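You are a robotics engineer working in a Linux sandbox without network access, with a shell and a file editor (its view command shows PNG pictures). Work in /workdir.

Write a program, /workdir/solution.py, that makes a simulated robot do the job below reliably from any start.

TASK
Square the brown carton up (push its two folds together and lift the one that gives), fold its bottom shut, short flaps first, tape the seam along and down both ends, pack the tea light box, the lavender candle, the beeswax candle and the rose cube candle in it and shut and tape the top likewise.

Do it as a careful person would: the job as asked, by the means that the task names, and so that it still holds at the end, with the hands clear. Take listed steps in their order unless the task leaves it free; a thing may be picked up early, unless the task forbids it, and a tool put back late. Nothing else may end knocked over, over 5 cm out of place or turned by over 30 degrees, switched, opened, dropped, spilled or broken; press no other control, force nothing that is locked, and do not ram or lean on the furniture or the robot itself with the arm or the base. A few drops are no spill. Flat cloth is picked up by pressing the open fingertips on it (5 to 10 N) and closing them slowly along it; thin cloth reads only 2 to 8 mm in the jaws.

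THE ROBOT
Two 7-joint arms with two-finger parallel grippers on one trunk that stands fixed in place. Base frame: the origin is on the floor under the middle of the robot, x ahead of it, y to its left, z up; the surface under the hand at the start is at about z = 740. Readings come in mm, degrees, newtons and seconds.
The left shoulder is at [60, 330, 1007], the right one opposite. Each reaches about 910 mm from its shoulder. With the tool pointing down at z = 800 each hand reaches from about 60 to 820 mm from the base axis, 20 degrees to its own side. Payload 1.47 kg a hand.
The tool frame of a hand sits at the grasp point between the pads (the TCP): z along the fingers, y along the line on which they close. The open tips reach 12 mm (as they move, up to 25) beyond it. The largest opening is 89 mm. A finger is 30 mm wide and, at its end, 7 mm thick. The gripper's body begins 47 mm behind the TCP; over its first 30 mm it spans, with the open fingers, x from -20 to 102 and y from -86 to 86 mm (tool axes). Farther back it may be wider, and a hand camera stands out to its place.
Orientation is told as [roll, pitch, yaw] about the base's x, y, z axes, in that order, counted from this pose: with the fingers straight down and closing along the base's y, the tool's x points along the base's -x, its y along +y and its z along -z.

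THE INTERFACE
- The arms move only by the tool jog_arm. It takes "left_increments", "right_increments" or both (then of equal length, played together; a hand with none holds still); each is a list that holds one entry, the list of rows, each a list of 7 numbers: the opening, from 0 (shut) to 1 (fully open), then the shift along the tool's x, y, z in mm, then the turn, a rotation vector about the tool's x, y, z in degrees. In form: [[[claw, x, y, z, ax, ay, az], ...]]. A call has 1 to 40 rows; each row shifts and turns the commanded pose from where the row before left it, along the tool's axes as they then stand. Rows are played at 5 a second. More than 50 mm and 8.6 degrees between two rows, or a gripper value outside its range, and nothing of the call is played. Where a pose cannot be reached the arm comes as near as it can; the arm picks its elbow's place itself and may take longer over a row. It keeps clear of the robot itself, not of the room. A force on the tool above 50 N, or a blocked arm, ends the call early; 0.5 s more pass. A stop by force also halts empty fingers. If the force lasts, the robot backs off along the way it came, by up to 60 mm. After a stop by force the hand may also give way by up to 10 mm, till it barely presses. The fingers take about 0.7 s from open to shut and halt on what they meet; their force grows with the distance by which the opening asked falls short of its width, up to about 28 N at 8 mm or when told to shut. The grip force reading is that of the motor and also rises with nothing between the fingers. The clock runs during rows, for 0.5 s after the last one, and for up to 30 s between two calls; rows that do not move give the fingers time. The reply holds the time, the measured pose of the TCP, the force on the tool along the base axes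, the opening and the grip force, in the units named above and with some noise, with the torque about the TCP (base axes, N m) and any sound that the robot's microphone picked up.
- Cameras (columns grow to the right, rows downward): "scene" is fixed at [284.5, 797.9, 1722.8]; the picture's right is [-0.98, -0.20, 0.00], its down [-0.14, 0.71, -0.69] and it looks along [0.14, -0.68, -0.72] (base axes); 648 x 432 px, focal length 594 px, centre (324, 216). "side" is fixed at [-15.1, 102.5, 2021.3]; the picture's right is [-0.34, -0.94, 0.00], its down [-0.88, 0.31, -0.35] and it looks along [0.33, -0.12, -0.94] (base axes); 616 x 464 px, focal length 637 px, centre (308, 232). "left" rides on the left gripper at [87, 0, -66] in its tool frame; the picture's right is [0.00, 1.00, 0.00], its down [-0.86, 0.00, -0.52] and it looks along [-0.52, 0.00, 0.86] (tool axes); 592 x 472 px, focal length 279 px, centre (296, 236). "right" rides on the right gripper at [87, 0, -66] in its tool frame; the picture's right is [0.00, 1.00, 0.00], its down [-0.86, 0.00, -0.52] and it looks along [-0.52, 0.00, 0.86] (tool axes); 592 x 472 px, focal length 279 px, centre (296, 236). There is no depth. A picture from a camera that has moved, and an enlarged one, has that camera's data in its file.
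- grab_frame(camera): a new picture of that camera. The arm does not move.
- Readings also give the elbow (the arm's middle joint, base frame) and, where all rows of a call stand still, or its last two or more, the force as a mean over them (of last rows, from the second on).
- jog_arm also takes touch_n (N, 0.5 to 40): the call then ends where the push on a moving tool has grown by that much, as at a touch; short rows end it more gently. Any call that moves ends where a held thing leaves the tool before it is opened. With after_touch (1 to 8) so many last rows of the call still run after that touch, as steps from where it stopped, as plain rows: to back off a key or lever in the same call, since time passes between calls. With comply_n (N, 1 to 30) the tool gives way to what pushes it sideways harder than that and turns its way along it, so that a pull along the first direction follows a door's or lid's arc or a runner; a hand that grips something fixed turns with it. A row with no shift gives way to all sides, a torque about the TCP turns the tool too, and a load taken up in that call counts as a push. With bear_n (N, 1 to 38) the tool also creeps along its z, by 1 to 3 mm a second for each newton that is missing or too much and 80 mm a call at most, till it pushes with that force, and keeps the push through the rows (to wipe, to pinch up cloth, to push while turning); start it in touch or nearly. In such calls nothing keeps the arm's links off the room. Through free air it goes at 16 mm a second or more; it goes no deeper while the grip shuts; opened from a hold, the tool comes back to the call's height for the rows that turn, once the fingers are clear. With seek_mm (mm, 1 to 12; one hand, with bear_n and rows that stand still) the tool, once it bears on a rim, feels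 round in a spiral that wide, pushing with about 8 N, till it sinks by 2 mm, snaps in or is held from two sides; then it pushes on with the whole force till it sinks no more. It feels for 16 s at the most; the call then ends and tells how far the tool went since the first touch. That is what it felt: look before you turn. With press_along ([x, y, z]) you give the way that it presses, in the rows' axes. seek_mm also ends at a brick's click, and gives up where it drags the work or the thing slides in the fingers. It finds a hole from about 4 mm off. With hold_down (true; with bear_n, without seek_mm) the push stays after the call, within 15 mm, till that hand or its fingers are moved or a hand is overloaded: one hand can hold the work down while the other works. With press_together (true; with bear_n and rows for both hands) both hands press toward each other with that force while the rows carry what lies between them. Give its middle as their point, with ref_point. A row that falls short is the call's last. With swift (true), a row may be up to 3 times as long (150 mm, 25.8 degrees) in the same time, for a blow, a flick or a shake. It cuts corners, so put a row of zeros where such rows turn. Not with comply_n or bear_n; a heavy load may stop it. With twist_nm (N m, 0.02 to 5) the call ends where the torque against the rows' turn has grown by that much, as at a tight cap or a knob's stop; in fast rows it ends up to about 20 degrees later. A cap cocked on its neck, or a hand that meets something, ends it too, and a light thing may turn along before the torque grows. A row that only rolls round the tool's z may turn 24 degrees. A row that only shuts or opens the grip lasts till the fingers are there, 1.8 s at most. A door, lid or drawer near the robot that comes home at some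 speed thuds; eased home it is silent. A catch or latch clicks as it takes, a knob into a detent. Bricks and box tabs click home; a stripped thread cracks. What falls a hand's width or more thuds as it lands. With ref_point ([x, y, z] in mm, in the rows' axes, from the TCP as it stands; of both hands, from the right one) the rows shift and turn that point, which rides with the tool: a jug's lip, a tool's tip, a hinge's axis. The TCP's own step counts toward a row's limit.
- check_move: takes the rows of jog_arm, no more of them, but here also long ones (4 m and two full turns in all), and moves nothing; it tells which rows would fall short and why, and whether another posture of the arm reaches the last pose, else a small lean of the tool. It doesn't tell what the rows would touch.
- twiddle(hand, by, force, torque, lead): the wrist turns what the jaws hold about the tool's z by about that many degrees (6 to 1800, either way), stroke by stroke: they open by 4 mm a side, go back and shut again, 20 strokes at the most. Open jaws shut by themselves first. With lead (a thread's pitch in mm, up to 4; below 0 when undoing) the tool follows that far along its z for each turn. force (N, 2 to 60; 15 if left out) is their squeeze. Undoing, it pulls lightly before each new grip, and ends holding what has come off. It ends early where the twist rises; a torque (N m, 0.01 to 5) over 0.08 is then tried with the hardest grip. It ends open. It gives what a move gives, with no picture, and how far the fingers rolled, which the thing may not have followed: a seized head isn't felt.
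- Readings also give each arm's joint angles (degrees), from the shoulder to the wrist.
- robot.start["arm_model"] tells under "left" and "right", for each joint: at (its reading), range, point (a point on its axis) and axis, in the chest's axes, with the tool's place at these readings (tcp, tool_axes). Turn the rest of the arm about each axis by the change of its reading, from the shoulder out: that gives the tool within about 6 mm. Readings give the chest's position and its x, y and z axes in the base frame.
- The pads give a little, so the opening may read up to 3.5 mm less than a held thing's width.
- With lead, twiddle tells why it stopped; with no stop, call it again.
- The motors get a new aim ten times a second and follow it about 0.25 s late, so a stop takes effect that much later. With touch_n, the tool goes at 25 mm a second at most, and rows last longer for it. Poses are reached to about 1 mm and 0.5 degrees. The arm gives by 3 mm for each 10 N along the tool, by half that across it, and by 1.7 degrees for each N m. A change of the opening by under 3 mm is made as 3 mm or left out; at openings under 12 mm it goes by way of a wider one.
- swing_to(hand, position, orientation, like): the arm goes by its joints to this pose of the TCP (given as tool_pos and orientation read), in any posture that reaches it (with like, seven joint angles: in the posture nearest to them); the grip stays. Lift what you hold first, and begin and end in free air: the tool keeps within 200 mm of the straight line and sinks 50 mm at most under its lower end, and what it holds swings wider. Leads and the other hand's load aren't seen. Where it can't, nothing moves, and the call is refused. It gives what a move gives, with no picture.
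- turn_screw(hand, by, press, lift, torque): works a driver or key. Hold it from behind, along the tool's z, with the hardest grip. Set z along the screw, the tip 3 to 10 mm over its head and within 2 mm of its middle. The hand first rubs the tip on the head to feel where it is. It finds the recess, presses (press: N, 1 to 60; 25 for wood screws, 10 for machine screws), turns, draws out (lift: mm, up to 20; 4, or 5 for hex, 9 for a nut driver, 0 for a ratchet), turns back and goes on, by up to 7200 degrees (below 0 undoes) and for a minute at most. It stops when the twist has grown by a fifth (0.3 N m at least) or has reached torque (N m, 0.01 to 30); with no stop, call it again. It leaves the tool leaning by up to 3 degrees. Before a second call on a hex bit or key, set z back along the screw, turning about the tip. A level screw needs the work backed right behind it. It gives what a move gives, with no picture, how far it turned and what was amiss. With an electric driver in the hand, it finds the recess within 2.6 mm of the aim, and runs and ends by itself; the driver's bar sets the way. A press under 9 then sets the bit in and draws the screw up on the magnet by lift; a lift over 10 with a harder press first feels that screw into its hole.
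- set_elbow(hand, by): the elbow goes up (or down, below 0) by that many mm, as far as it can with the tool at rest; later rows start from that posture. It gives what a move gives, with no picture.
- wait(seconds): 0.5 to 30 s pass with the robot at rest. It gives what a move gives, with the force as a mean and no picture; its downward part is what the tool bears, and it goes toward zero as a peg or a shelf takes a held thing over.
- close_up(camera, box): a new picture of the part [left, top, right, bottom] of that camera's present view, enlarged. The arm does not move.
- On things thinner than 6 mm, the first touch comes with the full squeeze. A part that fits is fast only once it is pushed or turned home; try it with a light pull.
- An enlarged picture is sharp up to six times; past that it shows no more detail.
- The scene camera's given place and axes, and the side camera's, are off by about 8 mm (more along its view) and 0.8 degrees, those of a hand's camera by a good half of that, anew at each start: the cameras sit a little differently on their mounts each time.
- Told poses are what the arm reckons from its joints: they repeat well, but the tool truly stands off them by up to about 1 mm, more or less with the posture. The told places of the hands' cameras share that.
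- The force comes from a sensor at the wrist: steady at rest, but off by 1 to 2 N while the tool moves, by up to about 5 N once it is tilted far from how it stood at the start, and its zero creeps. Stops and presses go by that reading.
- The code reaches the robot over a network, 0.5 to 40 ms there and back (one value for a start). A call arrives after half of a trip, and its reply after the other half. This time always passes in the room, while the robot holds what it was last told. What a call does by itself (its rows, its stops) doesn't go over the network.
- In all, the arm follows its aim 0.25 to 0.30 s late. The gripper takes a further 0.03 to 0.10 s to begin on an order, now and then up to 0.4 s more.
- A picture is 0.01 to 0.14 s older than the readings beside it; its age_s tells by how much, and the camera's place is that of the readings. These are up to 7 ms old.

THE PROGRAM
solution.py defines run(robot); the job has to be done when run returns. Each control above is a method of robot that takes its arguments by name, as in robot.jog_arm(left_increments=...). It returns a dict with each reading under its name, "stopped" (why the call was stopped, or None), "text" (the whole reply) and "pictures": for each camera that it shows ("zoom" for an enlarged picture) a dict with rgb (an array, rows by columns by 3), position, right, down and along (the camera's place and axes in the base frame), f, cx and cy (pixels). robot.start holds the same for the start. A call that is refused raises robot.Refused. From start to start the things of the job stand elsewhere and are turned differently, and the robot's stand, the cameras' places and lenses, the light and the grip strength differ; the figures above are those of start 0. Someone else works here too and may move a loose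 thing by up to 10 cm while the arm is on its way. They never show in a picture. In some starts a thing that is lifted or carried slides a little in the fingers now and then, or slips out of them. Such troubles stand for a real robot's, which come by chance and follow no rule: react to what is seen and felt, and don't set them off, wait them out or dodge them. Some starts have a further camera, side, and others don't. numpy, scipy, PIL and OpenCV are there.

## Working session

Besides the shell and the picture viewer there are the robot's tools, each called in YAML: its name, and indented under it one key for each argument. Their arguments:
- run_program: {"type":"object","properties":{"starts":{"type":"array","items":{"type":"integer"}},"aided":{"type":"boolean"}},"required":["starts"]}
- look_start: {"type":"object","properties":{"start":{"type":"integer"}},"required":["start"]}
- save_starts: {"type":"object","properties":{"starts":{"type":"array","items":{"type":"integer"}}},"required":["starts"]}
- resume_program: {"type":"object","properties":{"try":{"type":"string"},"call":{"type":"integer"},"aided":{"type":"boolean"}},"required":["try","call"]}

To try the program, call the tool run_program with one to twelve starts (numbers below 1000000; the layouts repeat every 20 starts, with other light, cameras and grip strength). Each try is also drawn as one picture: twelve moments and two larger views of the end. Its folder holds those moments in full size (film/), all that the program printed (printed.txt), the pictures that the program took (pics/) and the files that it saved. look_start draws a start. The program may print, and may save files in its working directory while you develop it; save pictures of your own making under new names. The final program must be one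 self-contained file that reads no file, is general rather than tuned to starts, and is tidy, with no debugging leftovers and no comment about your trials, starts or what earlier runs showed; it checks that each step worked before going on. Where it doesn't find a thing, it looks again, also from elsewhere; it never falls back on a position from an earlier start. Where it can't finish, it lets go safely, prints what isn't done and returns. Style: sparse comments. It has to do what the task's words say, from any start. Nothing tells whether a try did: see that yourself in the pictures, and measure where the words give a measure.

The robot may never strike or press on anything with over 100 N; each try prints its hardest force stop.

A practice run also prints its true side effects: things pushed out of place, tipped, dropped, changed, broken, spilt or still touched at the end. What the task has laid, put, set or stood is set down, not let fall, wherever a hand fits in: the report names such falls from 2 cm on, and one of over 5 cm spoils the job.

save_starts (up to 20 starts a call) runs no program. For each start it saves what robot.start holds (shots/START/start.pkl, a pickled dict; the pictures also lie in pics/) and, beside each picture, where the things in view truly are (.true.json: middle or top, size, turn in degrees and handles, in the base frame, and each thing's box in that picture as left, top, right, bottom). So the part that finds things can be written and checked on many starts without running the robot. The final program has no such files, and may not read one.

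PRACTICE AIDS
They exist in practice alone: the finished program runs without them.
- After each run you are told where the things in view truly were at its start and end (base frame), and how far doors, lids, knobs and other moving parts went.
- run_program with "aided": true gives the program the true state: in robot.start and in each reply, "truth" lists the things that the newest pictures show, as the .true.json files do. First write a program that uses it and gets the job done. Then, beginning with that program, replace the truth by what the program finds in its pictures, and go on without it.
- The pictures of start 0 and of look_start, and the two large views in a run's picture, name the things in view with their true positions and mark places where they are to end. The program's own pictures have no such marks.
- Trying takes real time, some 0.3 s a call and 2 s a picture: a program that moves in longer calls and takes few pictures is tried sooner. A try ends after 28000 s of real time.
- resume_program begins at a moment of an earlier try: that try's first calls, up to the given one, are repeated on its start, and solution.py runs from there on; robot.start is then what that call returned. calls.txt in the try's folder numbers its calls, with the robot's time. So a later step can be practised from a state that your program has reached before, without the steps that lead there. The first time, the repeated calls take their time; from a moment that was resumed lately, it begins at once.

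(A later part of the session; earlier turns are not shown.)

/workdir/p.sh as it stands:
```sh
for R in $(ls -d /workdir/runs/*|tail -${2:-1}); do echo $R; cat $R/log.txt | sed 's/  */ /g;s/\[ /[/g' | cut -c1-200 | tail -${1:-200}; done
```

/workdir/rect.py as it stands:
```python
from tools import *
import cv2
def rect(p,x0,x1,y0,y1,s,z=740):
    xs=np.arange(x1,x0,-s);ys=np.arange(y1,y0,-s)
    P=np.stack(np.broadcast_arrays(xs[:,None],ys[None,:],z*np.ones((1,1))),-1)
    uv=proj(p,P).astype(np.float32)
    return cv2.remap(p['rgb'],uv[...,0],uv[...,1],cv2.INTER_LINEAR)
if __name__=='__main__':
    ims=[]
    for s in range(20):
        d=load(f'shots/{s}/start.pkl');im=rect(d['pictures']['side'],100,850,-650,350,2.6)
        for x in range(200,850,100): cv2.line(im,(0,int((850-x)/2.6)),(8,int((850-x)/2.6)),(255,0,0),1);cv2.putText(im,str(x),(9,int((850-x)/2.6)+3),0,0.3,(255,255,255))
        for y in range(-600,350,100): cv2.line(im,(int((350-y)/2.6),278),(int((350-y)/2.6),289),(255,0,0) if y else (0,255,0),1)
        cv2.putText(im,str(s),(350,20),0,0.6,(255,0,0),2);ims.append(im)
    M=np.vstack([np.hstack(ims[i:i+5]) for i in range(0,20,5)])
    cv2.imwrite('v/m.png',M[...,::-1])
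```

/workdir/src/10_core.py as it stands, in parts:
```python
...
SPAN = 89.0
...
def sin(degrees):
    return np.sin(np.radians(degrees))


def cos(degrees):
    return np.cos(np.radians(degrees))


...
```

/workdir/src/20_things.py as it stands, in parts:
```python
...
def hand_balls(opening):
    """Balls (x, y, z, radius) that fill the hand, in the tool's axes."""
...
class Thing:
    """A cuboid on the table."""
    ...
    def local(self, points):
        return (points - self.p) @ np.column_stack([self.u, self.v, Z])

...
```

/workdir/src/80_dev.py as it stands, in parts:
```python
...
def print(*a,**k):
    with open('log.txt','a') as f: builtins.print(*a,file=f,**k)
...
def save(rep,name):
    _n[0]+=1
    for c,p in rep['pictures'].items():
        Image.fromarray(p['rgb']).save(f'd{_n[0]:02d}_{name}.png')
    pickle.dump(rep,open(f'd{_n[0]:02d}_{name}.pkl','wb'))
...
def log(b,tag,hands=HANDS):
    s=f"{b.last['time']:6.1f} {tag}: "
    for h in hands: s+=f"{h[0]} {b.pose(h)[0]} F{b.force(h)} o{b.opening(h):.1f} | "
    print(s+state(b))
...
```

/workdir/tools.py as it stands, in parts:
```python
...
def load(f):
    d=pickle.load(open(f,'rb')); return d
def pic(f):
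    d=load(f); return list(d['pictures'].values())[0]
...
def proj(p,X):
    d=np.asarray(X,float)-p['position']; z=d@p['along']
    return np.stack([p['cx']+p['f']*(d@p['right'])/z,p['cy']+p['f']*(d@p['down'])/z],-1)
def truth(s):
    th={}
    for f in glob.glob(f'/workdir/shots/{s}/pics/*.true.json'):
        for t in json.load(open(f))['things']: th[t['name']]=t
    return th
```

run_program:
  starts: [0,1]
  aided: true

```text
start 0: the program ran to its end; ended at 23 s after 17 calls; force stops 0; side effects: none; picture: runs/049_start0/film.png
truly, at the start (base frame, mm): brown carton middle [312.0, -43.0, 742.0], turned -71.0 degrees; tea light box middle [384.0, 156.0, 758.0], turned 3.0 degrees; brown carton inside top [270.0, -57.0, 808.0], turned -71.0 degrees; lavender candle middle [266.0, 120.0, 760.0], turned -69.0 degrees; beeswax candle middle [494.0, 144.0, 757.0], turned -33.0 degrees; rose cube candle middle [551.0, 45.0, 758.0], turned -173.0 degrees; brown carton back top flap middle [434.0, -137.0, 750.0], turned to 0.0 degrees (shut 90.0, open 0.0); brown carton back wall middle [355.0, -165.0, 750.0], turned to 178.0 degrees (shut 90.0, open 0.0); red tape gun middle [429.0, -337.0, 769.0], turned 9.0 degrees; brown carton back bottom flap middle [276.0, -193.0, 750.0], turned to 0.0 degrees (shut 90.0, open 0.0); brown carton front top flap middle [391.0, -15.0, 742.0], turned to 0.0 degrees (shut 90.0, open 0.0); brown carton left top flap middle [378.0, 12.0, 748.0], turned to 0.0 degrees (shut 90.0, open 0.0); brown carton left wall middle [302.0, -14.0, 748.0], turned to 2.0 degrees (shut 90.0, open 0.0); brown carton front bottom flap middle [233.0, -70.0, 742.0], turned to 0.0 degrees (shut 90.0, open 0.0); brown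 carton left bottom flap middle [227.0, -41.0, 748.0], turned to 0.0 degrees (shut 90.0, open 0.0); carton leaflet middle [772.0, -50.0, 873.0], turned -90.0 degrees
truly, at the end (base frame, mm): brown carton middle [312.0, -43.0, 742.0], turned -71.0 degrees; tea light box middle [384.0, 156.0, 758.0], turned 3.0 degrees; brown carton inside top [270.0, -57.0, 808.0], turned -71.0 degrees; lavender candle middle [266.0, 120.0, 760.0], turned -69.0 degrees; beeswax candle middle [494.0, 144.0, 757.0], turned -33.0 degrees; rose cube candle middle [551.0, 45.0, 758.0], turned -173.0 degrees; red tape gun middle [429.0, -337.0, 769.0], turned 9.0 degrees; brown carton left top flap middle [378.0, 12.0, 748.0], turned to 0.0 degrees (shut 90.0, open 0.0); brown carton front top flap middle [391.0, -15.0, 742.0], turned to 0.0 degrees (shut 90.0, open 0.0); brown carton right wall middle [365.0, -194.0, 744.0], turned to 2.0 degrees (shut 90.0, open 0.0); brown carton back top flap middle [434.0, -137.0, 750.0], turned to 0.0 degrees (shut 90.0, open 0.0); brown carton back wall middle [355.0, -165.0, 750.0], turned to 178.0 degrees (shut 90.0, open 0.0); brown carton left wall middle [302.0, -14.0, 748.0], turned to 2.0 degrees (shut 90.0, open 0.0); brown carton right bottom flap middle [290.0, -220.0, 744.0], turned to -0.0 degrees (shut 90.0, open 0.0); brown carton back bottom flap middle [276.0, -193.0, 750.0], turned to 0.0 degrees (shut 90.0, open 0.0); brown wax sponge middle [468.0, -511.0, 747.0], turned 0.0 degrees
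truly, parts that move: brown carton back top flap turns from 90 (shut) to 0 (open) degrees: 0 at the start, 0 to 0 on the way, 0 at the end; brown carton back wall turns from 90 (shut) to 0 (open) degrees: 178 at the start, 178 to 178 on the way, 178 at the end; brown carton back bottom flap turns from 90 (shut) to 0 (open) degrees: 0 at the start, 0 to 0 on the way, 0 at the end; brown carton front top flap turns from 90 (shut) to 0 (open) degrees: 0 at the start, 0 to 0 on the way, 0 at the end; brown carton left top flap turns from 90 (shut) to 0 (open) degrees: 0 at the start, 0 to 0 on the way, 0 at the end; brown carton left wall turns from 90 (shut) to 0 (open) degrees: 2 at the start, 2 to 2 on the way, 2 at the end; brown carton front bottom flap turns from 90 (shut) to 0 (open) degrees: 0 at the start, 0 to 0 on the way, 0 at the end; brown carton left bottom flap turns from 90 (shut) to 0 (open) degrees: 0 at the start, 0 to 0 on the way, 0 at the end

start 1: the program ran to its end; ended at 23 s after 17 calls; force stops 0; side effects: none; picture: runs/049_start1/film.png
truly, at the start (base frame, mm): brown carton middle [350.0, -181.0, 742.0], turned -72.0 degrees; tea light box middle [424.0, 60.0, 758.0], turned 86.0 degrees; brown carton inside top [308.0, -195.0, 808.0], turned -72.0 degrees; lavender candle middle [321.0, 57.0, 760.0], turned 32.0 degrees; beeswax candle middle [540.0, 35.0, 757.0], turned -78.0 degrees; rose cube candle middle [517.0, -103.0, 758.0], turned -168.0 degrees; brown carton back wall middle [391.0, -304.0, 750.0], turned to 178.0 degrees (shut 90.0, open 0.0); brown carton back top flap middle [471.0, -277.0, 750.0], turned to 0.0 degrees (shut 90.0, open 0.0); brown carton right wall middle [401.0, -333.0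, 744.0], turned to 2.0 degrees (shut 90.0, open 0.0); brown carton back bottom flap middle [312.0, -330.0, 750.0], turned to 0.0 degrees (shut 90.0, open 0.0); brown carton right bottom flap middle [325.0, -358.0, 744.0], turned to -0.0 degrees (shut 90.0, open 0.0); red tape gun middle [425.0, -461.0, 769.0], turned 2.0 degrees; brown carton left wall middle [341.0, -152.0, 748.0], turned to 2.0 degrees (shut 90.0, open 0.0); brown carton front top flap middle [430.0, -154.0, 742.0], turned to 0.0 degrees (shut 90.0, open 0.0); brown carton left top flap middle [416.0, -127.0, 748.0], turned to 0.0 degrees (shut 90.0, open 0.0); brown carton front bottom flap middle [271.0, -207.0, 742.0], turned to 0.0 degrees (shut 90.0, open 0.0)
truly, at the end (base frame, mm): brown carton middle [350.0, -181.0, 742.0], turned -72.0 degrees; tea light box middle [424.0, 60.0, 758.0], turned 86.0 degrees; brown carton inside top [308.0, -195.0, 808.0], turned -72.0 degrees; lavender candle middle [321.0, 57.0, 760.0], turned 32.0 degrees; beeswax candle middle [540.0, 35.0, 757.0], turned -78.0 degrees; rose cube candle middle [517.0, -103.0, 758.0], turned -168.0 degrees; brown carton back top flap middle [471.0, -277.0, 750.0], turned to 0.0 degrees (shut 90.0, open 0.0); brown carton back wall middle [391.0, -304.0, 750.0], turned to 178.0 degrees (shut 90.0, open 0.0); brown carton right wall middle [401.0, -333.0, 744.0], turned to 2.0 degrees (shut 90.0, open 0.0); brown carton front top flap middle [430.0, -154.0, 742.0], turned to 0.0 degrees (shut 90.0, open 0.0); red tape gun middle [425.0, -461.0, 769.0], turned 2.0 degrees; brown carton back bottom flap middle [312.0, -330.0, 750.0], turned to 0.0 degrees (shut 90.0, open 0.0); brown carton right bottom flap middle [325.0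, -358.0, 744.0], turned to -0.0 degrees (shut 90.0, open 0.0); brown carton left top flap middle [416.0, -127.0, 748.0], turned to 0.0 degrees (shut 90.0, open 0.0); brown carton left wall middle [341.0, -152.0, 748.0], turned to 2.0 degrees (shut 90.0, open 0.0); carton leaflet middle [733.0, -282.0, 873.0], turned -90.0 degrees
truly, parts that move: brown carton back wall turns from 90 (shut) to 0 (open) degrees: 178 at the start, 178 to 178 on the way, 178 at the end; brown carton back top flap turns from 90 (shut) to 0 (open) degrees: 0 at the start, 0 to 0 on the way, 0 at the end; brown carton right wall turns from 90 (shut) to 0 (open) degrees: 2 at the start, 2 to 2 on the way, 2 at the end; brown carton back bottom flap turns from 90 (shut) to 0 (open) degrees: 0 at the start, 0 to 0 on the way, 0 at the end; brown carton right bottom flap turns from 90 (shut) to 0 (open) degrees: -0 at the start, -0 to -0 on the way, -0 at the end; brown carton left wall turns from 90 (shut) to 0 (open) degrees: 2 at the start, 2 to 2 on the way, 2 at the end; brown carton front top flap turns from 90 (shut) to 0 (open) degrees: 0 at the start, 0 to 0 on the way, 0 at the end; brown carton left top flap turns from 90 (shut) to 0 (open) degrees: 0 at the start, 0 to 0 on the way, 0 at the end
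```

```bash
cd /workdir; sh p.sh 8 2; R=$(ls -d runs/*|tail -1); ls $R/pics | head -40 | tr '\n' ' '; python3 - <<'E'
import pickle,glob,numpy as np
from PIL import Image
pics,T,Q=pickle.load(open(sorted(glob.glob('runs/*'))[-1]+'/survey.pkl','rb'))
im=np.vstack([np.hstack([p[1]['rgb'] for p in pics[k::2]]) for k in (0,1)])
Image.fromarray(im).resize((im.shape[1]*3//5,im.shape[0]*3//5),Image.LANCZOS).save('v/m.png')
print({k:v for k,v in pics[2][1].items() if k!='rgb'})
E
```

```text
/workdir/runs/049_start0
 12 None: lF[-0.1 -0.1 0. ] J4:62 rF[0. 0. -0.1] J4:77 C[312, -43, 742] y-71 t0 Bw=178 
 16 None: lF[0.1 -0.1 0.1] J7:46 rF[-0.2 -0.2 -0.3] J7:66 C[312, -43, 742] y-71 t0 Bw=178 
 19 None: lF[-0.1 0.1 0.1] J7:52 rF[0.2 -0.3 -0.2] J4:61 C[312, -43, 742] y-71 t0 Bw=178 
 22 None: lF[-0.1 0. 0. ] J7:-1 rF[0.1 -0.2 -0.3] J7:24 C[312, -43, 742] y-71 t0 Bw=178 
 23.0 END: l [450.2 60.7 1040.9] F[-0.2 0. 0. ] o88.9 | r [450.3 -279.9 1039.7] F[0. -0.1 -0.4] o88.9 | C[312, -43, 742] y-71 t0 Bw=178 
/workdir/runs/049_start1
 12 None: lF[0.1 0.2 -0.1] J4:62 rF[0.2 0. -0.4] J4:77 C[350, -181, 742] y-72 t0 Bw=178 
 16 None: lF[0.4 0.8 -0.3] J7:46 rF[0.2 0.1 0.1] J7:66 C[350, -181, 742] y-72 t0 Bw=178 
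 18 None: lF[-0.1 -0.1 -0.3] J7:51 rF[0.1 0.1 -0.1] J4:61 C[350, -181, 742] y-72 t0 Bw=178 
 22 None: lF[0.1 0.4 -0.1] J7:-0 rF[0.2 -0.2 -0.1] J7:24 C[350, -181, 742] y-72 t0 Bw=178 
 22.5 END: l [450.4 59.7 1039.3] F[0.1 0.5 -0.1] o88.8 | r [449.3 -279.8 1040. ] F[0.2 -0.1 0. ] o88.8 | C[350, -181, 742] y-72 t0 Bw=178 
000_left.json 000_left.png 000_right.json 000_right.png 000_scene.json 000_scene.png 000_side.json 000_side.png 007_left.json 007_left.png 008_right.json 008_right.png 011_left.json 011_left.png 012_right.json 012_right.png 014_left.json 014_left.png 015_right.json 015_right.png 018_left.json 018_left.png 019_right.json 019_right.png {'position': array([ 623.4,   81.8, 1105.8]), 'right': array([ 0.2586, -0.9659, -0.0042]), 'down': array([-0.829 , -0.2242,  0.5123]), 'along': array([-0.4958, -0.1291, -0.8588]), 'f': 279.3, 'cx': 296.0, 'cy': 236.0, 'age_s': 0.024}
```

View /workdir/v/m.png

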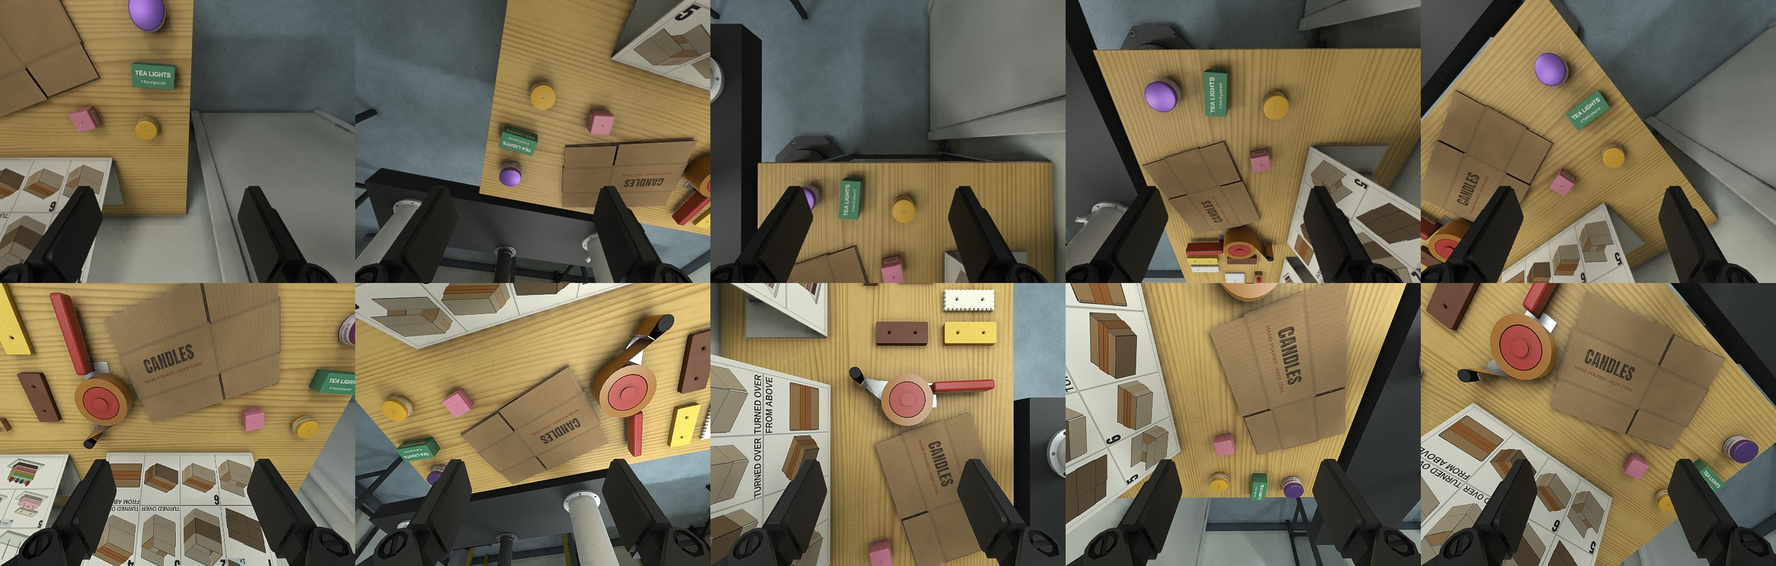

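```bash
cd /workdir && cat lay.py | head -30; python3 lay.py; ls -t v | head -2; cat > sweep.py <<'E'
from reach import *
box=Thing('standing',(489,-120),-70); B=[]
for n in ('038','043','044','046','048'):
    for h,q0,rows,q1,_,F in pickle.load(open(glob.glob(f'runs/{n}*')[0]+'/rec.pkl','rb')):
        for p,R,g in rows:
            if np.linalg.norm((p-box.p)[:2])<230:
                k=hand_balls(g*SPAN); B.append(np.c_[box.local(p+k[:,:3]@R.T),k[:,3],[int(n)]*len(k)])
B=np.vstack(B)
us=np.arange(-300,301,25); print('   ',us)
for v in range(300,-301,-25):
    o=[]
    for u in us:
        d=B[:,3]**2-(B[:,0]-u)**2-(B[:,1]-v)**2; m=d>0
        o.append(int((B[m,2]-np.sqrt(d[m])).min()) if m.any() else 0)
    print('%4d'%v,' '.join('%4d'%x if x else '   .' for x in o))
E
python3 sweep.py
```

```text
from rect import *
import sys
ims=[]
S=2.4
def px(x,y): return (int((400-y)/S),int((900-x)/S))
for s in range(20):
    d=load(f'shots/{s}/start.pkl');p=d['pictures'].get('side') or d['pictures']['scene'];im=np.ascontiguousarray(rect(p,130,900,-600,400,S))
    T=truth(s)
    def box(c,yaw,a,b,col,off=0):
        u=np.array([np.cos(np.radians(yaw)),np.sin(np.radians(yaw))]);v=np.array([-u[1],u[0]]);c=np.array(c[:2])+off*u
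        cv2.polylines(im,[np.array([px(*(c+i*a/2*u+j*b/2*v)) for i,j in((1,1),(1,-1),(-1,-1),(-1,1))])],True,col,1)
    for n,t in T.items():
        if n=='brown carton': box(t['centre'],t['yaw'],320,231,(255,255,0),65)
        elif n=='red tape gun': box(t['centre'],t['yaw'],307,125,(255,0,0))
        elif n=='carton leaflet': box(t['centre'],t['yaw'],420,193,(0,0,255))
        elif 'candle' in n or 'tea' in n: box(t['centre'],t['yaw'],*t['size'][:2],(0,255,0))
    box((465,-75),-40,197,231,(0,255,255))
    cv2.putText(im,str(s),(380,20),0,0.6,(255,0,0),2);ims.append(im)
M=np.vstack([np.hstack(ims[i:i+5]) for i in range(0,20,5)])
cv2.imwrite('v/m.png',M[...,::-1])
m.png
scene_18.png
    [-300 -275 -250 -225 -200 -175 -150 -125 -100  -75  -50  -25    0   25   50   75  100  125  150  175  200  225  250  275  300]
 300    .    .    .    .    .    .    .    .    .    .    .    .    .    .    .    .    .    .    .    .    .    .    .    .    .
 275    .    .    .  391  270  257  261    .    .    .    .    .    .    .    .    .    .    .    .    .    .    .    .    .    .
 250  387  328  283  255  255  246  223  212  179  173    .    .    .    .    .    .    .    .    .    .    .    .    .    .    .
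 225  330  198  174  177  236  232  211  203  161  135  126  126    .    .    .    .    .    .    .    .    .    .    .    .    .
 200  266  234  184  195  207  200  198  145  161  133  125  112    .    .    .    .    .    .    .  235  209  207  209  233    .
 175  257  212  197  195  196  194  163   95  167  140  130  113   84    .    .    .    .    .    .  212  197  195  197  212  254
 150  172  169  198  167  163  164  150   95  133  130  122  124   83    .    .    .    .    .    .  165  163  167  197  213  259
 125  167  141  122  157  124  119  123  101  110  149  130  110  101    .    .    .    .    .  123  119  124  157  179  240    .
 100  139  135  105  105  109   68   53   80  114  134  137  122   79    .    .    .    .  129   53   67  108  135  191  302    .
  75  133  149  132  119   95   71   45   46   65  100  127  142  148    .    .    .  141   46   45   70   94  119  131  337    .
  50  143  100   81   82  117   83   38   34  135  136  139  151  122    .    .  136  135   34   37   83  115   82   81   99    .
  25  154  101   82   83  112   83   35   23   29  108  104  151  112  293  293  108   30   23   34  105  129   83   82  100    .
   0  160  121  105  103   87  113   97   86  140   66   71  216  273  288   71   66  134   86   97  114  119  106  105  120  325
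 -25  155  120   94   98   94   88   57   38   39  108  104  301  112  151  168  108   40   38   56  120  143   98   94  119    .
 -50  188  102   85   87   97   94   55   45  135  136  158  310  122  151  171  136  135   45   54   92  131   87   85  101    .
 -75  192  177  124  113   97   74   49   50  211  196  307  309  148  142  149   79  125   50   49   74   95  116  123    .    .
-100  191  196  171  134  105   69   52  104  140  273  266  266   79  123  137   80   70   92   52   66  105  113  158    .    .
-125  201  207  180  140  109  106  109  235  250  255  253  252  105  109  129  122  109  104  109  106  109  118  178  425    .
-150  221  234  172  148  145  147  167  357  356  358  359  361   83  124  122  130  157   95  168  148  145  148  171  233    .
-175  227  199  182  161  157  160  230  360  359  361  363  364   84  113  130  140  167   95  198  160  157  161  182  198  280
-200  237  194  179  177  179  194  381  384  386  388  389  391  392  113  126  134  161  145  211  194  179  177  179  193  235
-225  258  209  189  186  188  209  379  382  385  387  388  390  391  126  127  135  161  203  211  210  189  186  188  208    .
-250  278  301  268  258  262  380  392  394  396  398  400  401  402  403  404  173  179  212  223  246  255  329  342  468    .
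-275    .    .    .    .    .    .    .    .    .    .    .    .    .    .    .    .    .    .  261  257  270  409  471    .    .
-300    .    .    .    .    .    .    .    .    .    .    .    .    .    .    .    .    .    .    .    .    .    .    .    .    .
```

View /workdir/v/m.png

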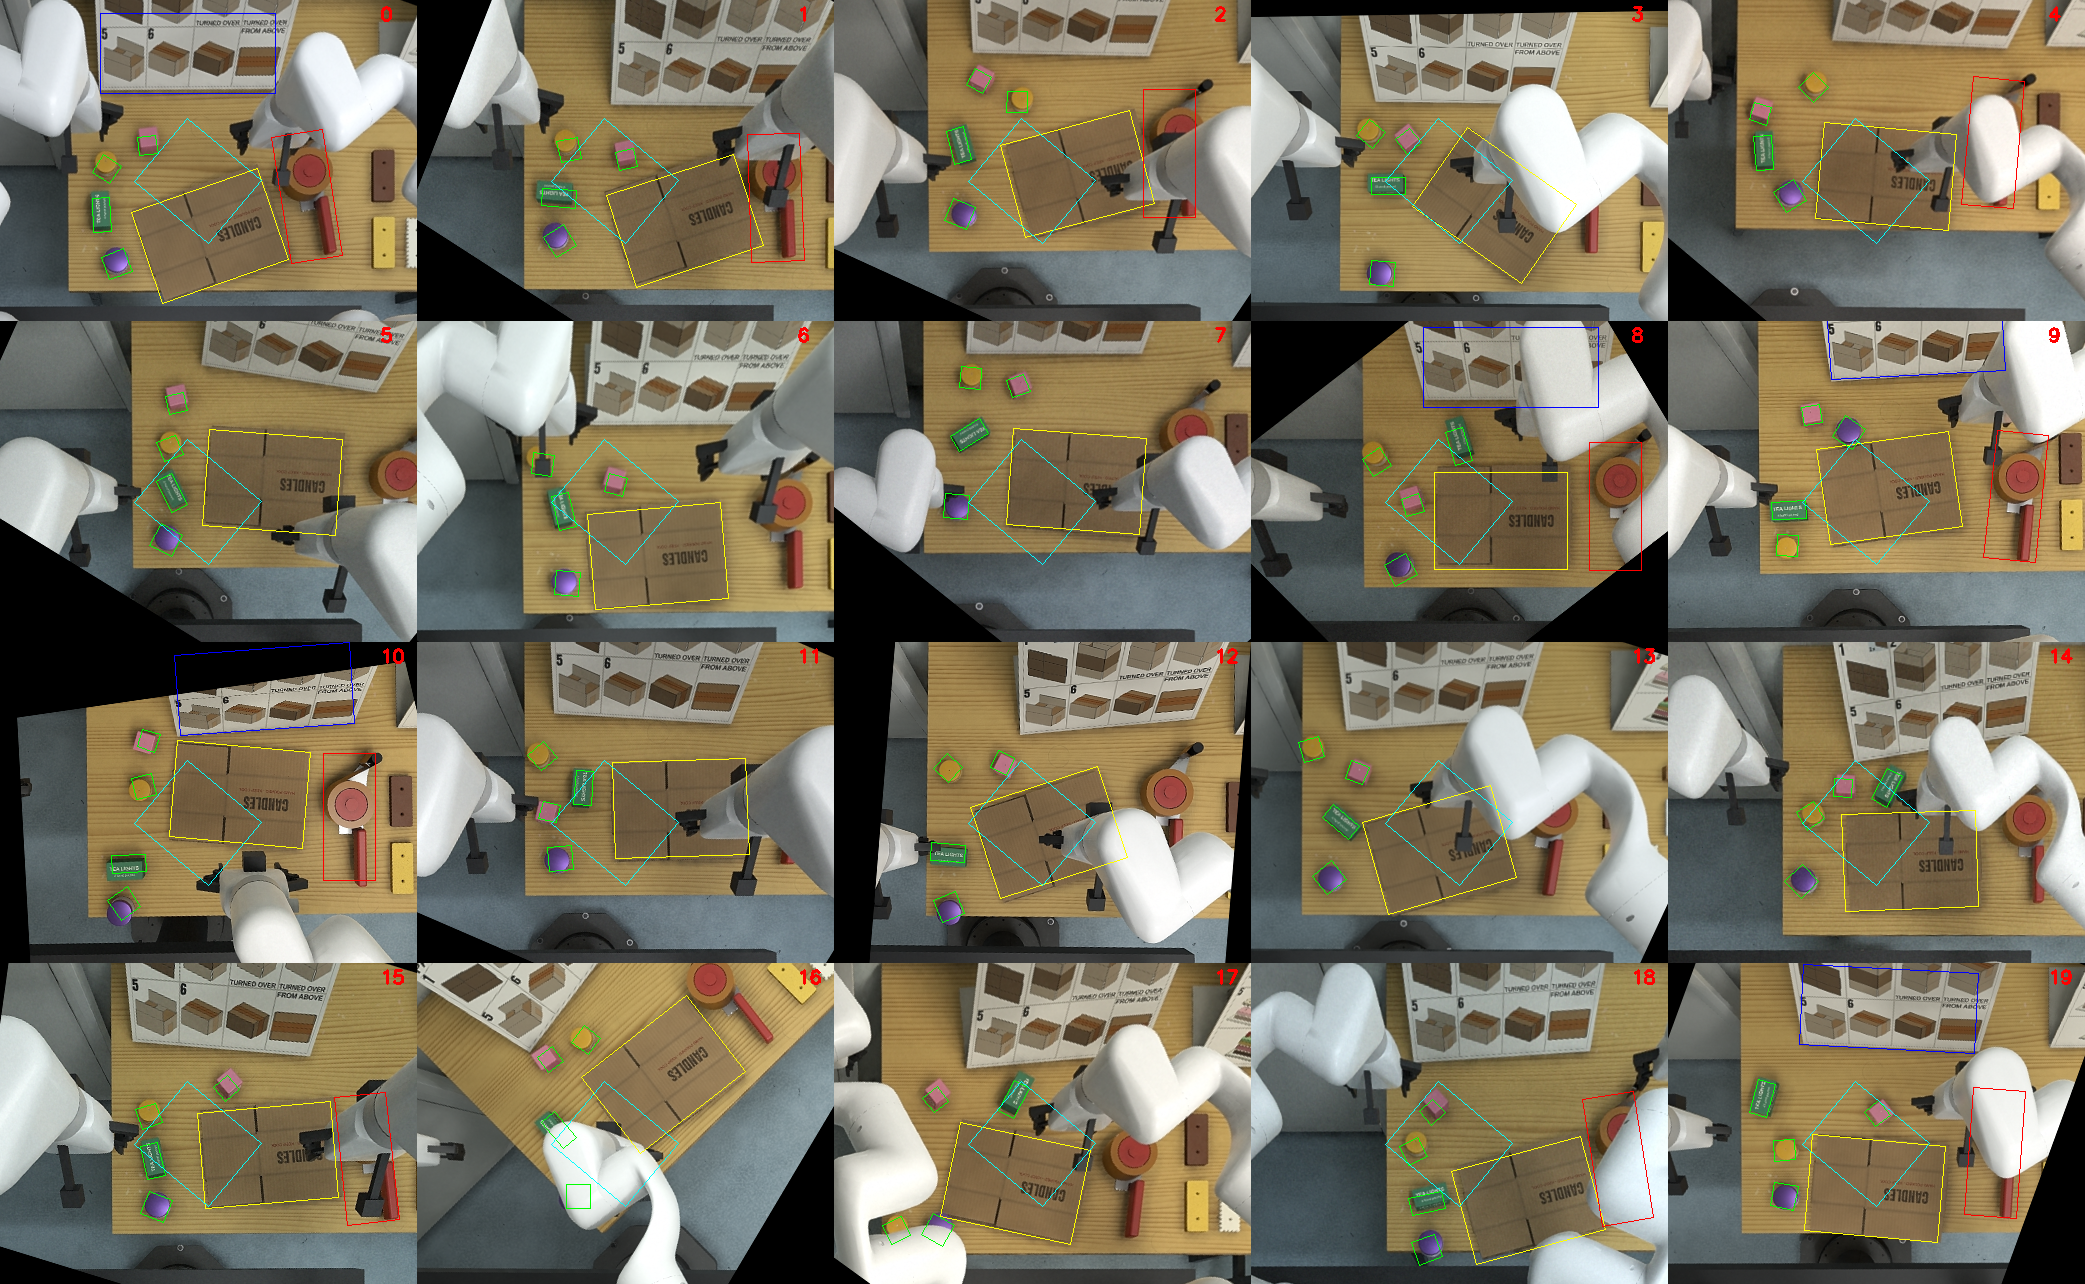

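```bash
cd /workdir
cat tools.py | head -30; python3 - <<'E'
import json
for t in json.load(open('shots/4/pics/000_side.true.json'))[:0]: print(t)
import pickle
pics,T,Q=pickle.load(open('runs/049_start1/survey.pkl','rb'))
for k,v in T.items(): print({a:b for a,b in v.items() if a not in('box','boxes')})
E
```

```text
import pickle,numpy as np,json,glob
np.set_printoptions(precision=1,suppress=True,linewidth=200)
def load(f):
    d=pickle.load(open(f,'rb')); return d
def pic(f):
    d=load(f); return list(d['pictures'].values())[0]
def ray(p,u,v):
    return p['along']+p['right']*(u-p['cx'])/p['f']+p['down']*(v-p['cy'])/p['f']
def onz(p,u,v,z):
    r=ray(p,u,v); return p['position']+r*(z-p['position'][2])/r[2]
def proj(p,X):
    d=np.asarray(X,float)-p['position']; z=d@p['along']
    return np.stack([p['cx']+p['f']*(d@p['right'])/z,p['cy']+p['f']*(d@p['down'])/z],-1)
def truth(s):
    th={}
    for f in glob.glob(f'/workdir/shots/{s}/pics/*.true.json'):
        for t in json.load(open(f))['things']: th[t['name']]=t
    return thTraceback (most recent call last):
  File "<stdin>", line 2, in <module>
KeyError: slice(None, 0, None)
```

save_starts:
  starts: [20,21,22,23,24,25,26,27,28,29,30,31,32,33,34,35,36,37,38,39]

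```text
shots/20: start.pkl, pics/000_scene.true.json, pics/000_right.true.json, pics/000_left.true.json, pics/000_side.true.json
shots/21: start.pkl, pics/000_scene.true.json, pics/000_right.true.json, pics/000_left.true.json, pics/000_side.true.json
shots/22: start.pkl, pics/000_scene.true.json, pics/000_right.true.json, pics/000_left.true.json, pics/000_side.true.json
shots/23: start.pkl, pics/000_scene.true.json, pics/000_right.true.json, pics/000_left.true.json, pics/000_side.true.json
shots/24: start.pkl, pics/000_scene.true.json, pics/000_right.true.json, pics/000_left.true.json, pics/000_side.true.json
shots/25: start.pkl, pics/000_scene.true.json, pics/000_right.true.json, pics/000_left.true.json, pics/000_side.true.json
shots/26: start.pkl, pics/000_scene.true.json, pics/000_right.true.json, pics/000_left.true.json, pics/000_side.true.json
shots/27: start.pkl, pics/000_scene.true.json, pics/000_right.true.json, pics/000_left.true.json, pics/000_side.true.json
shots/28: start.pkl, pics/000_scene.true.json, pics/000_right.true.json, pics/000_left.true.json, pics/000_side.true.json
shots/29: start.pkl, pics/000_scene.true.json, pics/000_right.true.json, pics/000_left.true.json, pics/000_side.true.json
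shots/30: start.pkl, pics/000_scene.true.json, pics/000_right.true.json, pics/000_left.true.json, pics/000_side.true.json
shots/31: start.pkl, pics/000_scene.true.json, pics/000_right.true.json, pics/000_left.true.json, pics/000_side.true.json
shots/32: start.pkl, pics/000_scene.true.json, pics/000_right.true.json, pics/000_left.true.json, pics/000_side.true.json
shots/33: start.pkl, pics/000_scene.true.json, pics/000_right.true.json, pics/000_left.true.json, pics/000_side.true.json
shots/34: start.pkl, pics/000_scene.true.json, pics/000_right.true.json, pics/000_left.true.json, pics/000_side.true.json
shots/35: start.pkl, pics/000_scene.true.json, pics/000_right.true.json, pics/000_left.true.json, pics/000_side.true.json
shots/36: start.pkl, pics/000_scene.true.json, pics/000_right.true.json, pics/000_left.true.json, pics/000_side.true.json
shots/37: start.pkl, pics/000_scene.true.json, pics/000_right.true.json, pics/000_left.true.json, pics/000_side.true.json
shots/38: start.pkl, pics/000_scene.true.json, pics/000_right.true.json, pics/000_left.true.json, pics/000_side.true.json
shots/39: start.pkl, pics/000_scene.true.json, pics/000_right.true.json, pics/000_left.true.json, pics/000_side.true.json
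```

```bash
cd /workdir && python3 - <<'E'
from tools import *
import cv2
from PIL import Image
for s in (1,21): 
    T=truth(s); print({k:(v['centre'],v.get('yaw')) for k,v in T.items() if k in('brown carton','tea light box','red tape gun','rose cube candle')}, load(f'shots/{s}/start.pkl')['chest position'])
T=truth(1)
for k in ('brown carton','brown carton back wall','brown carton left wall','brown carton back top flap','brown carton left top flap','red tape gun','carton leaflet','lavender candle'): print({a:b for a,b in T.get(k,{}).items() if a not in('box',)})
ims=[cv2.resize(load(f'shots/{s}/start.pkl')['pictures']['right']['rgb'][:330],None,fx=.4,fy=.4,interpolation=cv2.INTER_AREA) for s in range(40)]
Image.fromarray(np.vstack([np.hstack(ims[i:i+8]) for i in range(0,40,8)])).save('v/m.png')
E
```

```text
{'brown carton': ([350.0, -181.0, 742.0], -72.0), 'tea light box': ([424.0, 60.0, 758.0], 86.0), 'rose cube candle': ([517.0, -103.0, 758.0], -168.0), 'red tape gun': ([425.0, -461.0, 769.0], 2.0)} [-0.1, 0.1, 1006.8]
{'tea light box': ([424.0, 60.0, 758.0], 86.0), 'rose cube candle': ([517.0, -103.0, 758.0], -167.0), 'red tape gun': ([425.0, -461.0, 769.0], 2.0)} [-0.3, -0.1, 1007.0]
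{'name': 'brown carton', 'centre': [350.0, -181.0, 742.0], 'size': [190.0, 101.0, 4.0], 'yaw': -72.0, 'tilt': 0, 'foot_top_z': [740.0, 743.0]}
{'name': 'brown carton back wall', 'centre': [391.0, -304.0, 750.0], 'moves': 'turns', 'axis': [-0.95, -0.32, 0.0], 'pivot': [421.0, -394.0, 748.0], 'now': 178.0, 'shut_open': [90.0, 0.0]}
{'name': 'brown carton left wall', 'centre': [341.0, -152.0, 748.0], 'moves': 'turns', 'axis': [-0.95, -0.32, 0.0], 'pivot': [361.0, -214.0, 748.0], 'now': 2.0, 'shut_open': [90.0, 0.0]}
{'name': 'brown carton back top flap', 'centre': [471.0, -277.0, 750.0], 'handles': [[494.0, -270.0, 750.0]], 'moves': 'turns', 'axis': [-0.32, 0.95, 0.0], 'pivot': [439.0, -288.0, 750.0], 'now': 0.0, 'shut_open': [90.0, 0.0]}
{'name': 'brown carton left top flap', 'centre': [416.0, -127.0, 748.0], 'handles': [[440.0, -119.0, 748.0]], 'moves': 'turns', 'axis': [-0.32, 0.95, -0.03], 'pivot': [385.0, -137.0, 748.0], 'now': 0.0, 'shut_open': [90.0, 0.0]}
{'name': 'red tape gun', 'centre': [425.0, -461.0, 769.0], 'size': [307.0, 125.0, 58.0], 'yaw': 2.0, 'tilt': 0, 'foot_top_z': [740.0, 798.0], 'handles': [[333.0, -483.0, 769.0]]}
{}
{'name': 'lavender candle', 'centre': [321.0, 57.0, 760.0], 'size': [58.0, 58.0, 40.0], 'yaw': 32.0, 'tilt': 0, 'foot_top_z': [740.0, 780.0]}
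```

View /workdir/v/m.png

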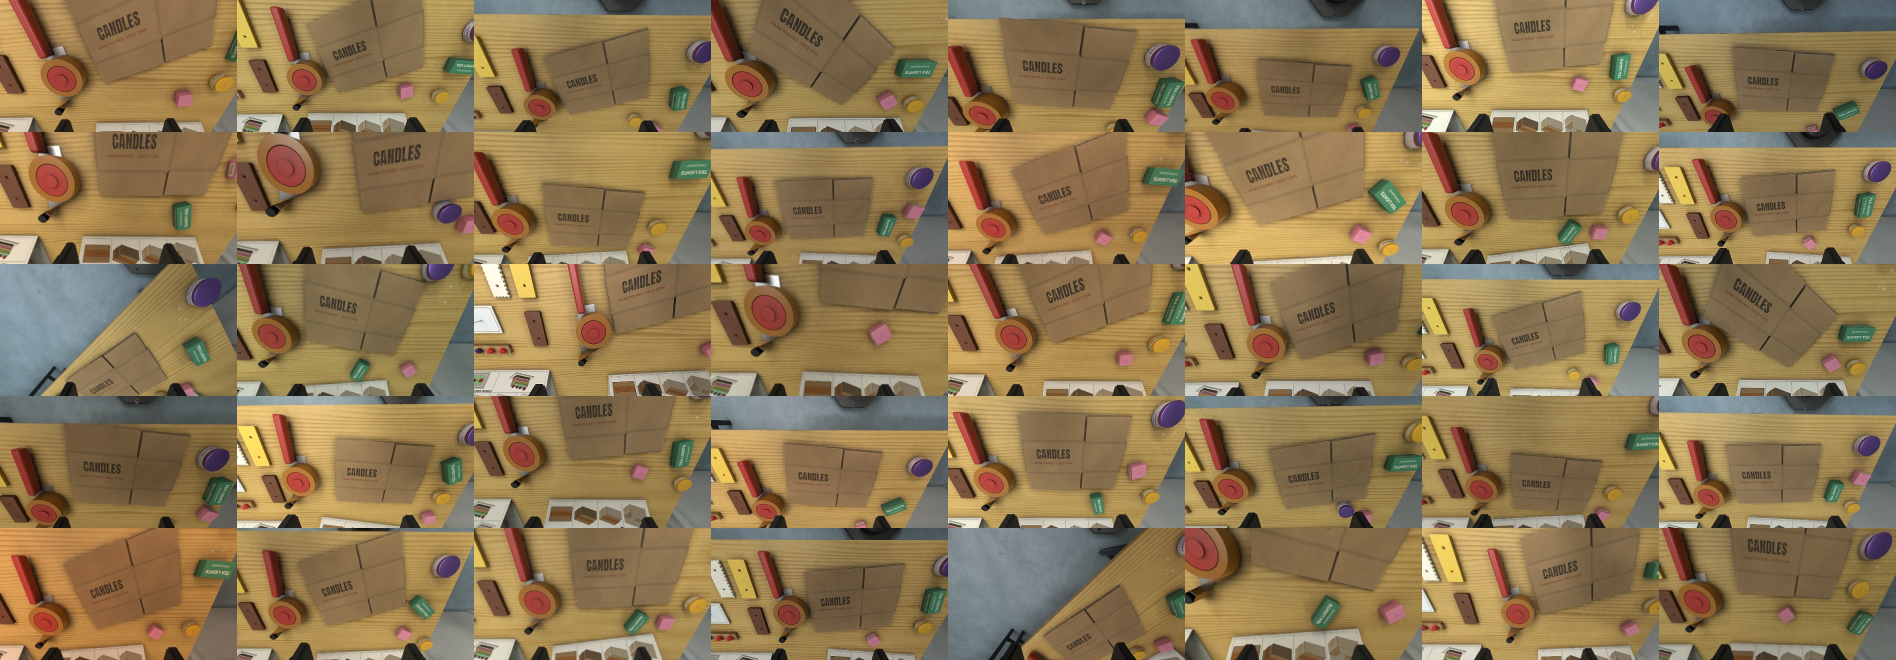

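```bash
cd /workdir && cat > col.py <<'E'
from tools import *
import cv2,collections
np.set_printoptions(precision=2)
S=collections.defaultdict(list); rng=np.random.default_rng(0)
def fr(t):
    a=np.radians(t['yaw']); return np.array([t['centre'][0],t['centre'][1],740]),np.array([[np.cos(a),np.sin(a),0],[-np.sin(a),np.cos(a),0],[0,0,1]])
for s in range(40):
    d=load(f'shots/{s}/start.pkl'); T={**truth(s%20+20),**truth(s%20)}
    for h in ('left','right'):
        p=d['pictures'][h]; L=np.log(cv2.GaussianBlur(p['rgb'].astype(np.float32),(0,0),1)+4); F=np.dstack([L[...,0]-L[...,1],L[...,1]-L[...,2],L[...,1]])
        def samp(n,lo,hi,f=None):
            if n not in T: return
            c,R=fr(T[n]); P=rng.uniform(lo,hi,(300,3))
            if f: P=P[f(P)]
            X=c+P@R
            if ((X-p['position'])@p['along']).min()<50: return
            uv=proj(p,X).astype(int); m=(uv[:,0]>=0)&(uv[:,0]<592)&(uv[:,1]>=0)&(uv[:,1]<285)
            if m.mean()>.6: return F[uv[m,1],uv[m,0]]
        w=samp('brown carton',(-140,-100,0),(260,200,0),lambda P:(np.abs(P[:,0]-65)>180)|(P[:,1]>135))
        if w is None: continue
        W=np.median(w,0); S['wood'].append(np.r_[W,np.median(np.abs(w-W),0)*1.5])
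        for k,a in dict(card=('brown carton',(-80,-100,10),(210,100,10)),tea=('tea light box',(-35,-14,36),(35,14,36)),lav=('lavender candle',(-12,-12,40),(12,12,40)),bee=('beeswax candle',(-12,-12,32),(12,12,32)),rose=('rose cube candle',(-12,-12,36),(12,12,36)),hub=('red tape gun',(20,0,56),(50,25,56)),handle=('red tape gun',(-140,-19,40),(-40,-15,40))).items():
            x=samp(*a)
            if x is not None: M=np.median(x,0); S[k].append(np.r_[M-W,np.median(np.abs(x-M),0)*1.5])
for k,v in S.items():
    v=np.array(v); print(k,len(v),'med',np.median(v,0),'lo',np.sort(v,0)[1,:3],'hi',np.sort(v,0)[-2,:3])
E
python3 col.py
```

```text
wood 51 med [0.18 0.52 4.93 0.02 0.02 0.08] lo [0.13 0.47 4.81] hi [0.28 0.57 5.12]
tea 42 med [-0.58 -0.25 -0.08  0.17  0.06  0.09] lo [-0.68 -0.28 -0.21] hi [-0.5  -0.21  0.01]
bee 40 med [0.07 0.53 0.05 0.   0.02 0.01] lo [ 0.05  0.35 -0.03] hi [0.08 0.59 0.17]
rose 41 med [ 0.27 -0.64 -0.13  0.    0.    0.01] lo [ 0.23 -0.66 -0.2 ] hi [ 0.28 -0.6  -0.03]
card 37 med [ 0.01 -0.17 -0.24  0.01  0.01  0.05] lo [ 0.   -0.19 -0.34] hi [ 0.02 -0.15 -0.14]
hub 26 med [ 0.7  -0.41 -0.72  0.02  0.01  0.06] lo [ 0.61 -0.43 -0.8 ] hi [ 0.73 -0.4  -0.59]
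handle 22 med [ 0.63 -0.42 -0.67  0.07  0.03  0.1 ] lo [ 0.48 -0.46 -1.35] hi [ 0.81 -0.04 -0.42]
lav 23 med [ 0.12 -1.11 -0.72  0.01  0.02  0.06] lo [ 0.09 -1.14 -1.01] hi [ 0.13 -1.04 -0.03]
```

```bash
cd /workdir && ls runs/04[3-5]*/d*.pkl | tr '\n' ' '; python3 - <<'E'
from tools import *
import cv2
from PIL import Image
P=[load('shots/32/start.pkl')['pictures']['right'],load('shots/13/start.pkl')['pictures']['right'],pic('runs/048_start4/d02_end_left.pkl'),pic(glob.glob('runs/043_start4/d*end_right.pkl')[0])]
o=[]
for p in P:
    L=np.log(cv2.GaussianBlur(p['rgb'].astype(np.float32),(0,0),1)+4); a,b=L[...,0]-L[...,1],L[...,1]-L[...,2]
    cm=lambda x:cv2.applyColorMap(np.clip(128+(x-np.median(x[:250]))*400,0,255).astype(np.uint8),cv2.COLORMAP_JET)[...,::-1]
    o.append(np.vstack([p['rgb'],cm(a),cm(b)]))
Image.fromarray(cv2.resize(np.hstack(o),None,fx=.6,fy=.6,interpolation=cv2.INTER_AREA)).save('v/m.png')
E
```

```text
runs/043_start4/d01_hub_right.pkl runs/043_start4/d02_end_left.pkl runs/043_start4/d03_end_right.pkl runs/044_start4/d01_up_side.pkl runs/044_start4/d02_spread_side.pkl runs/045_start4/d01_packed_side.pkl 
```

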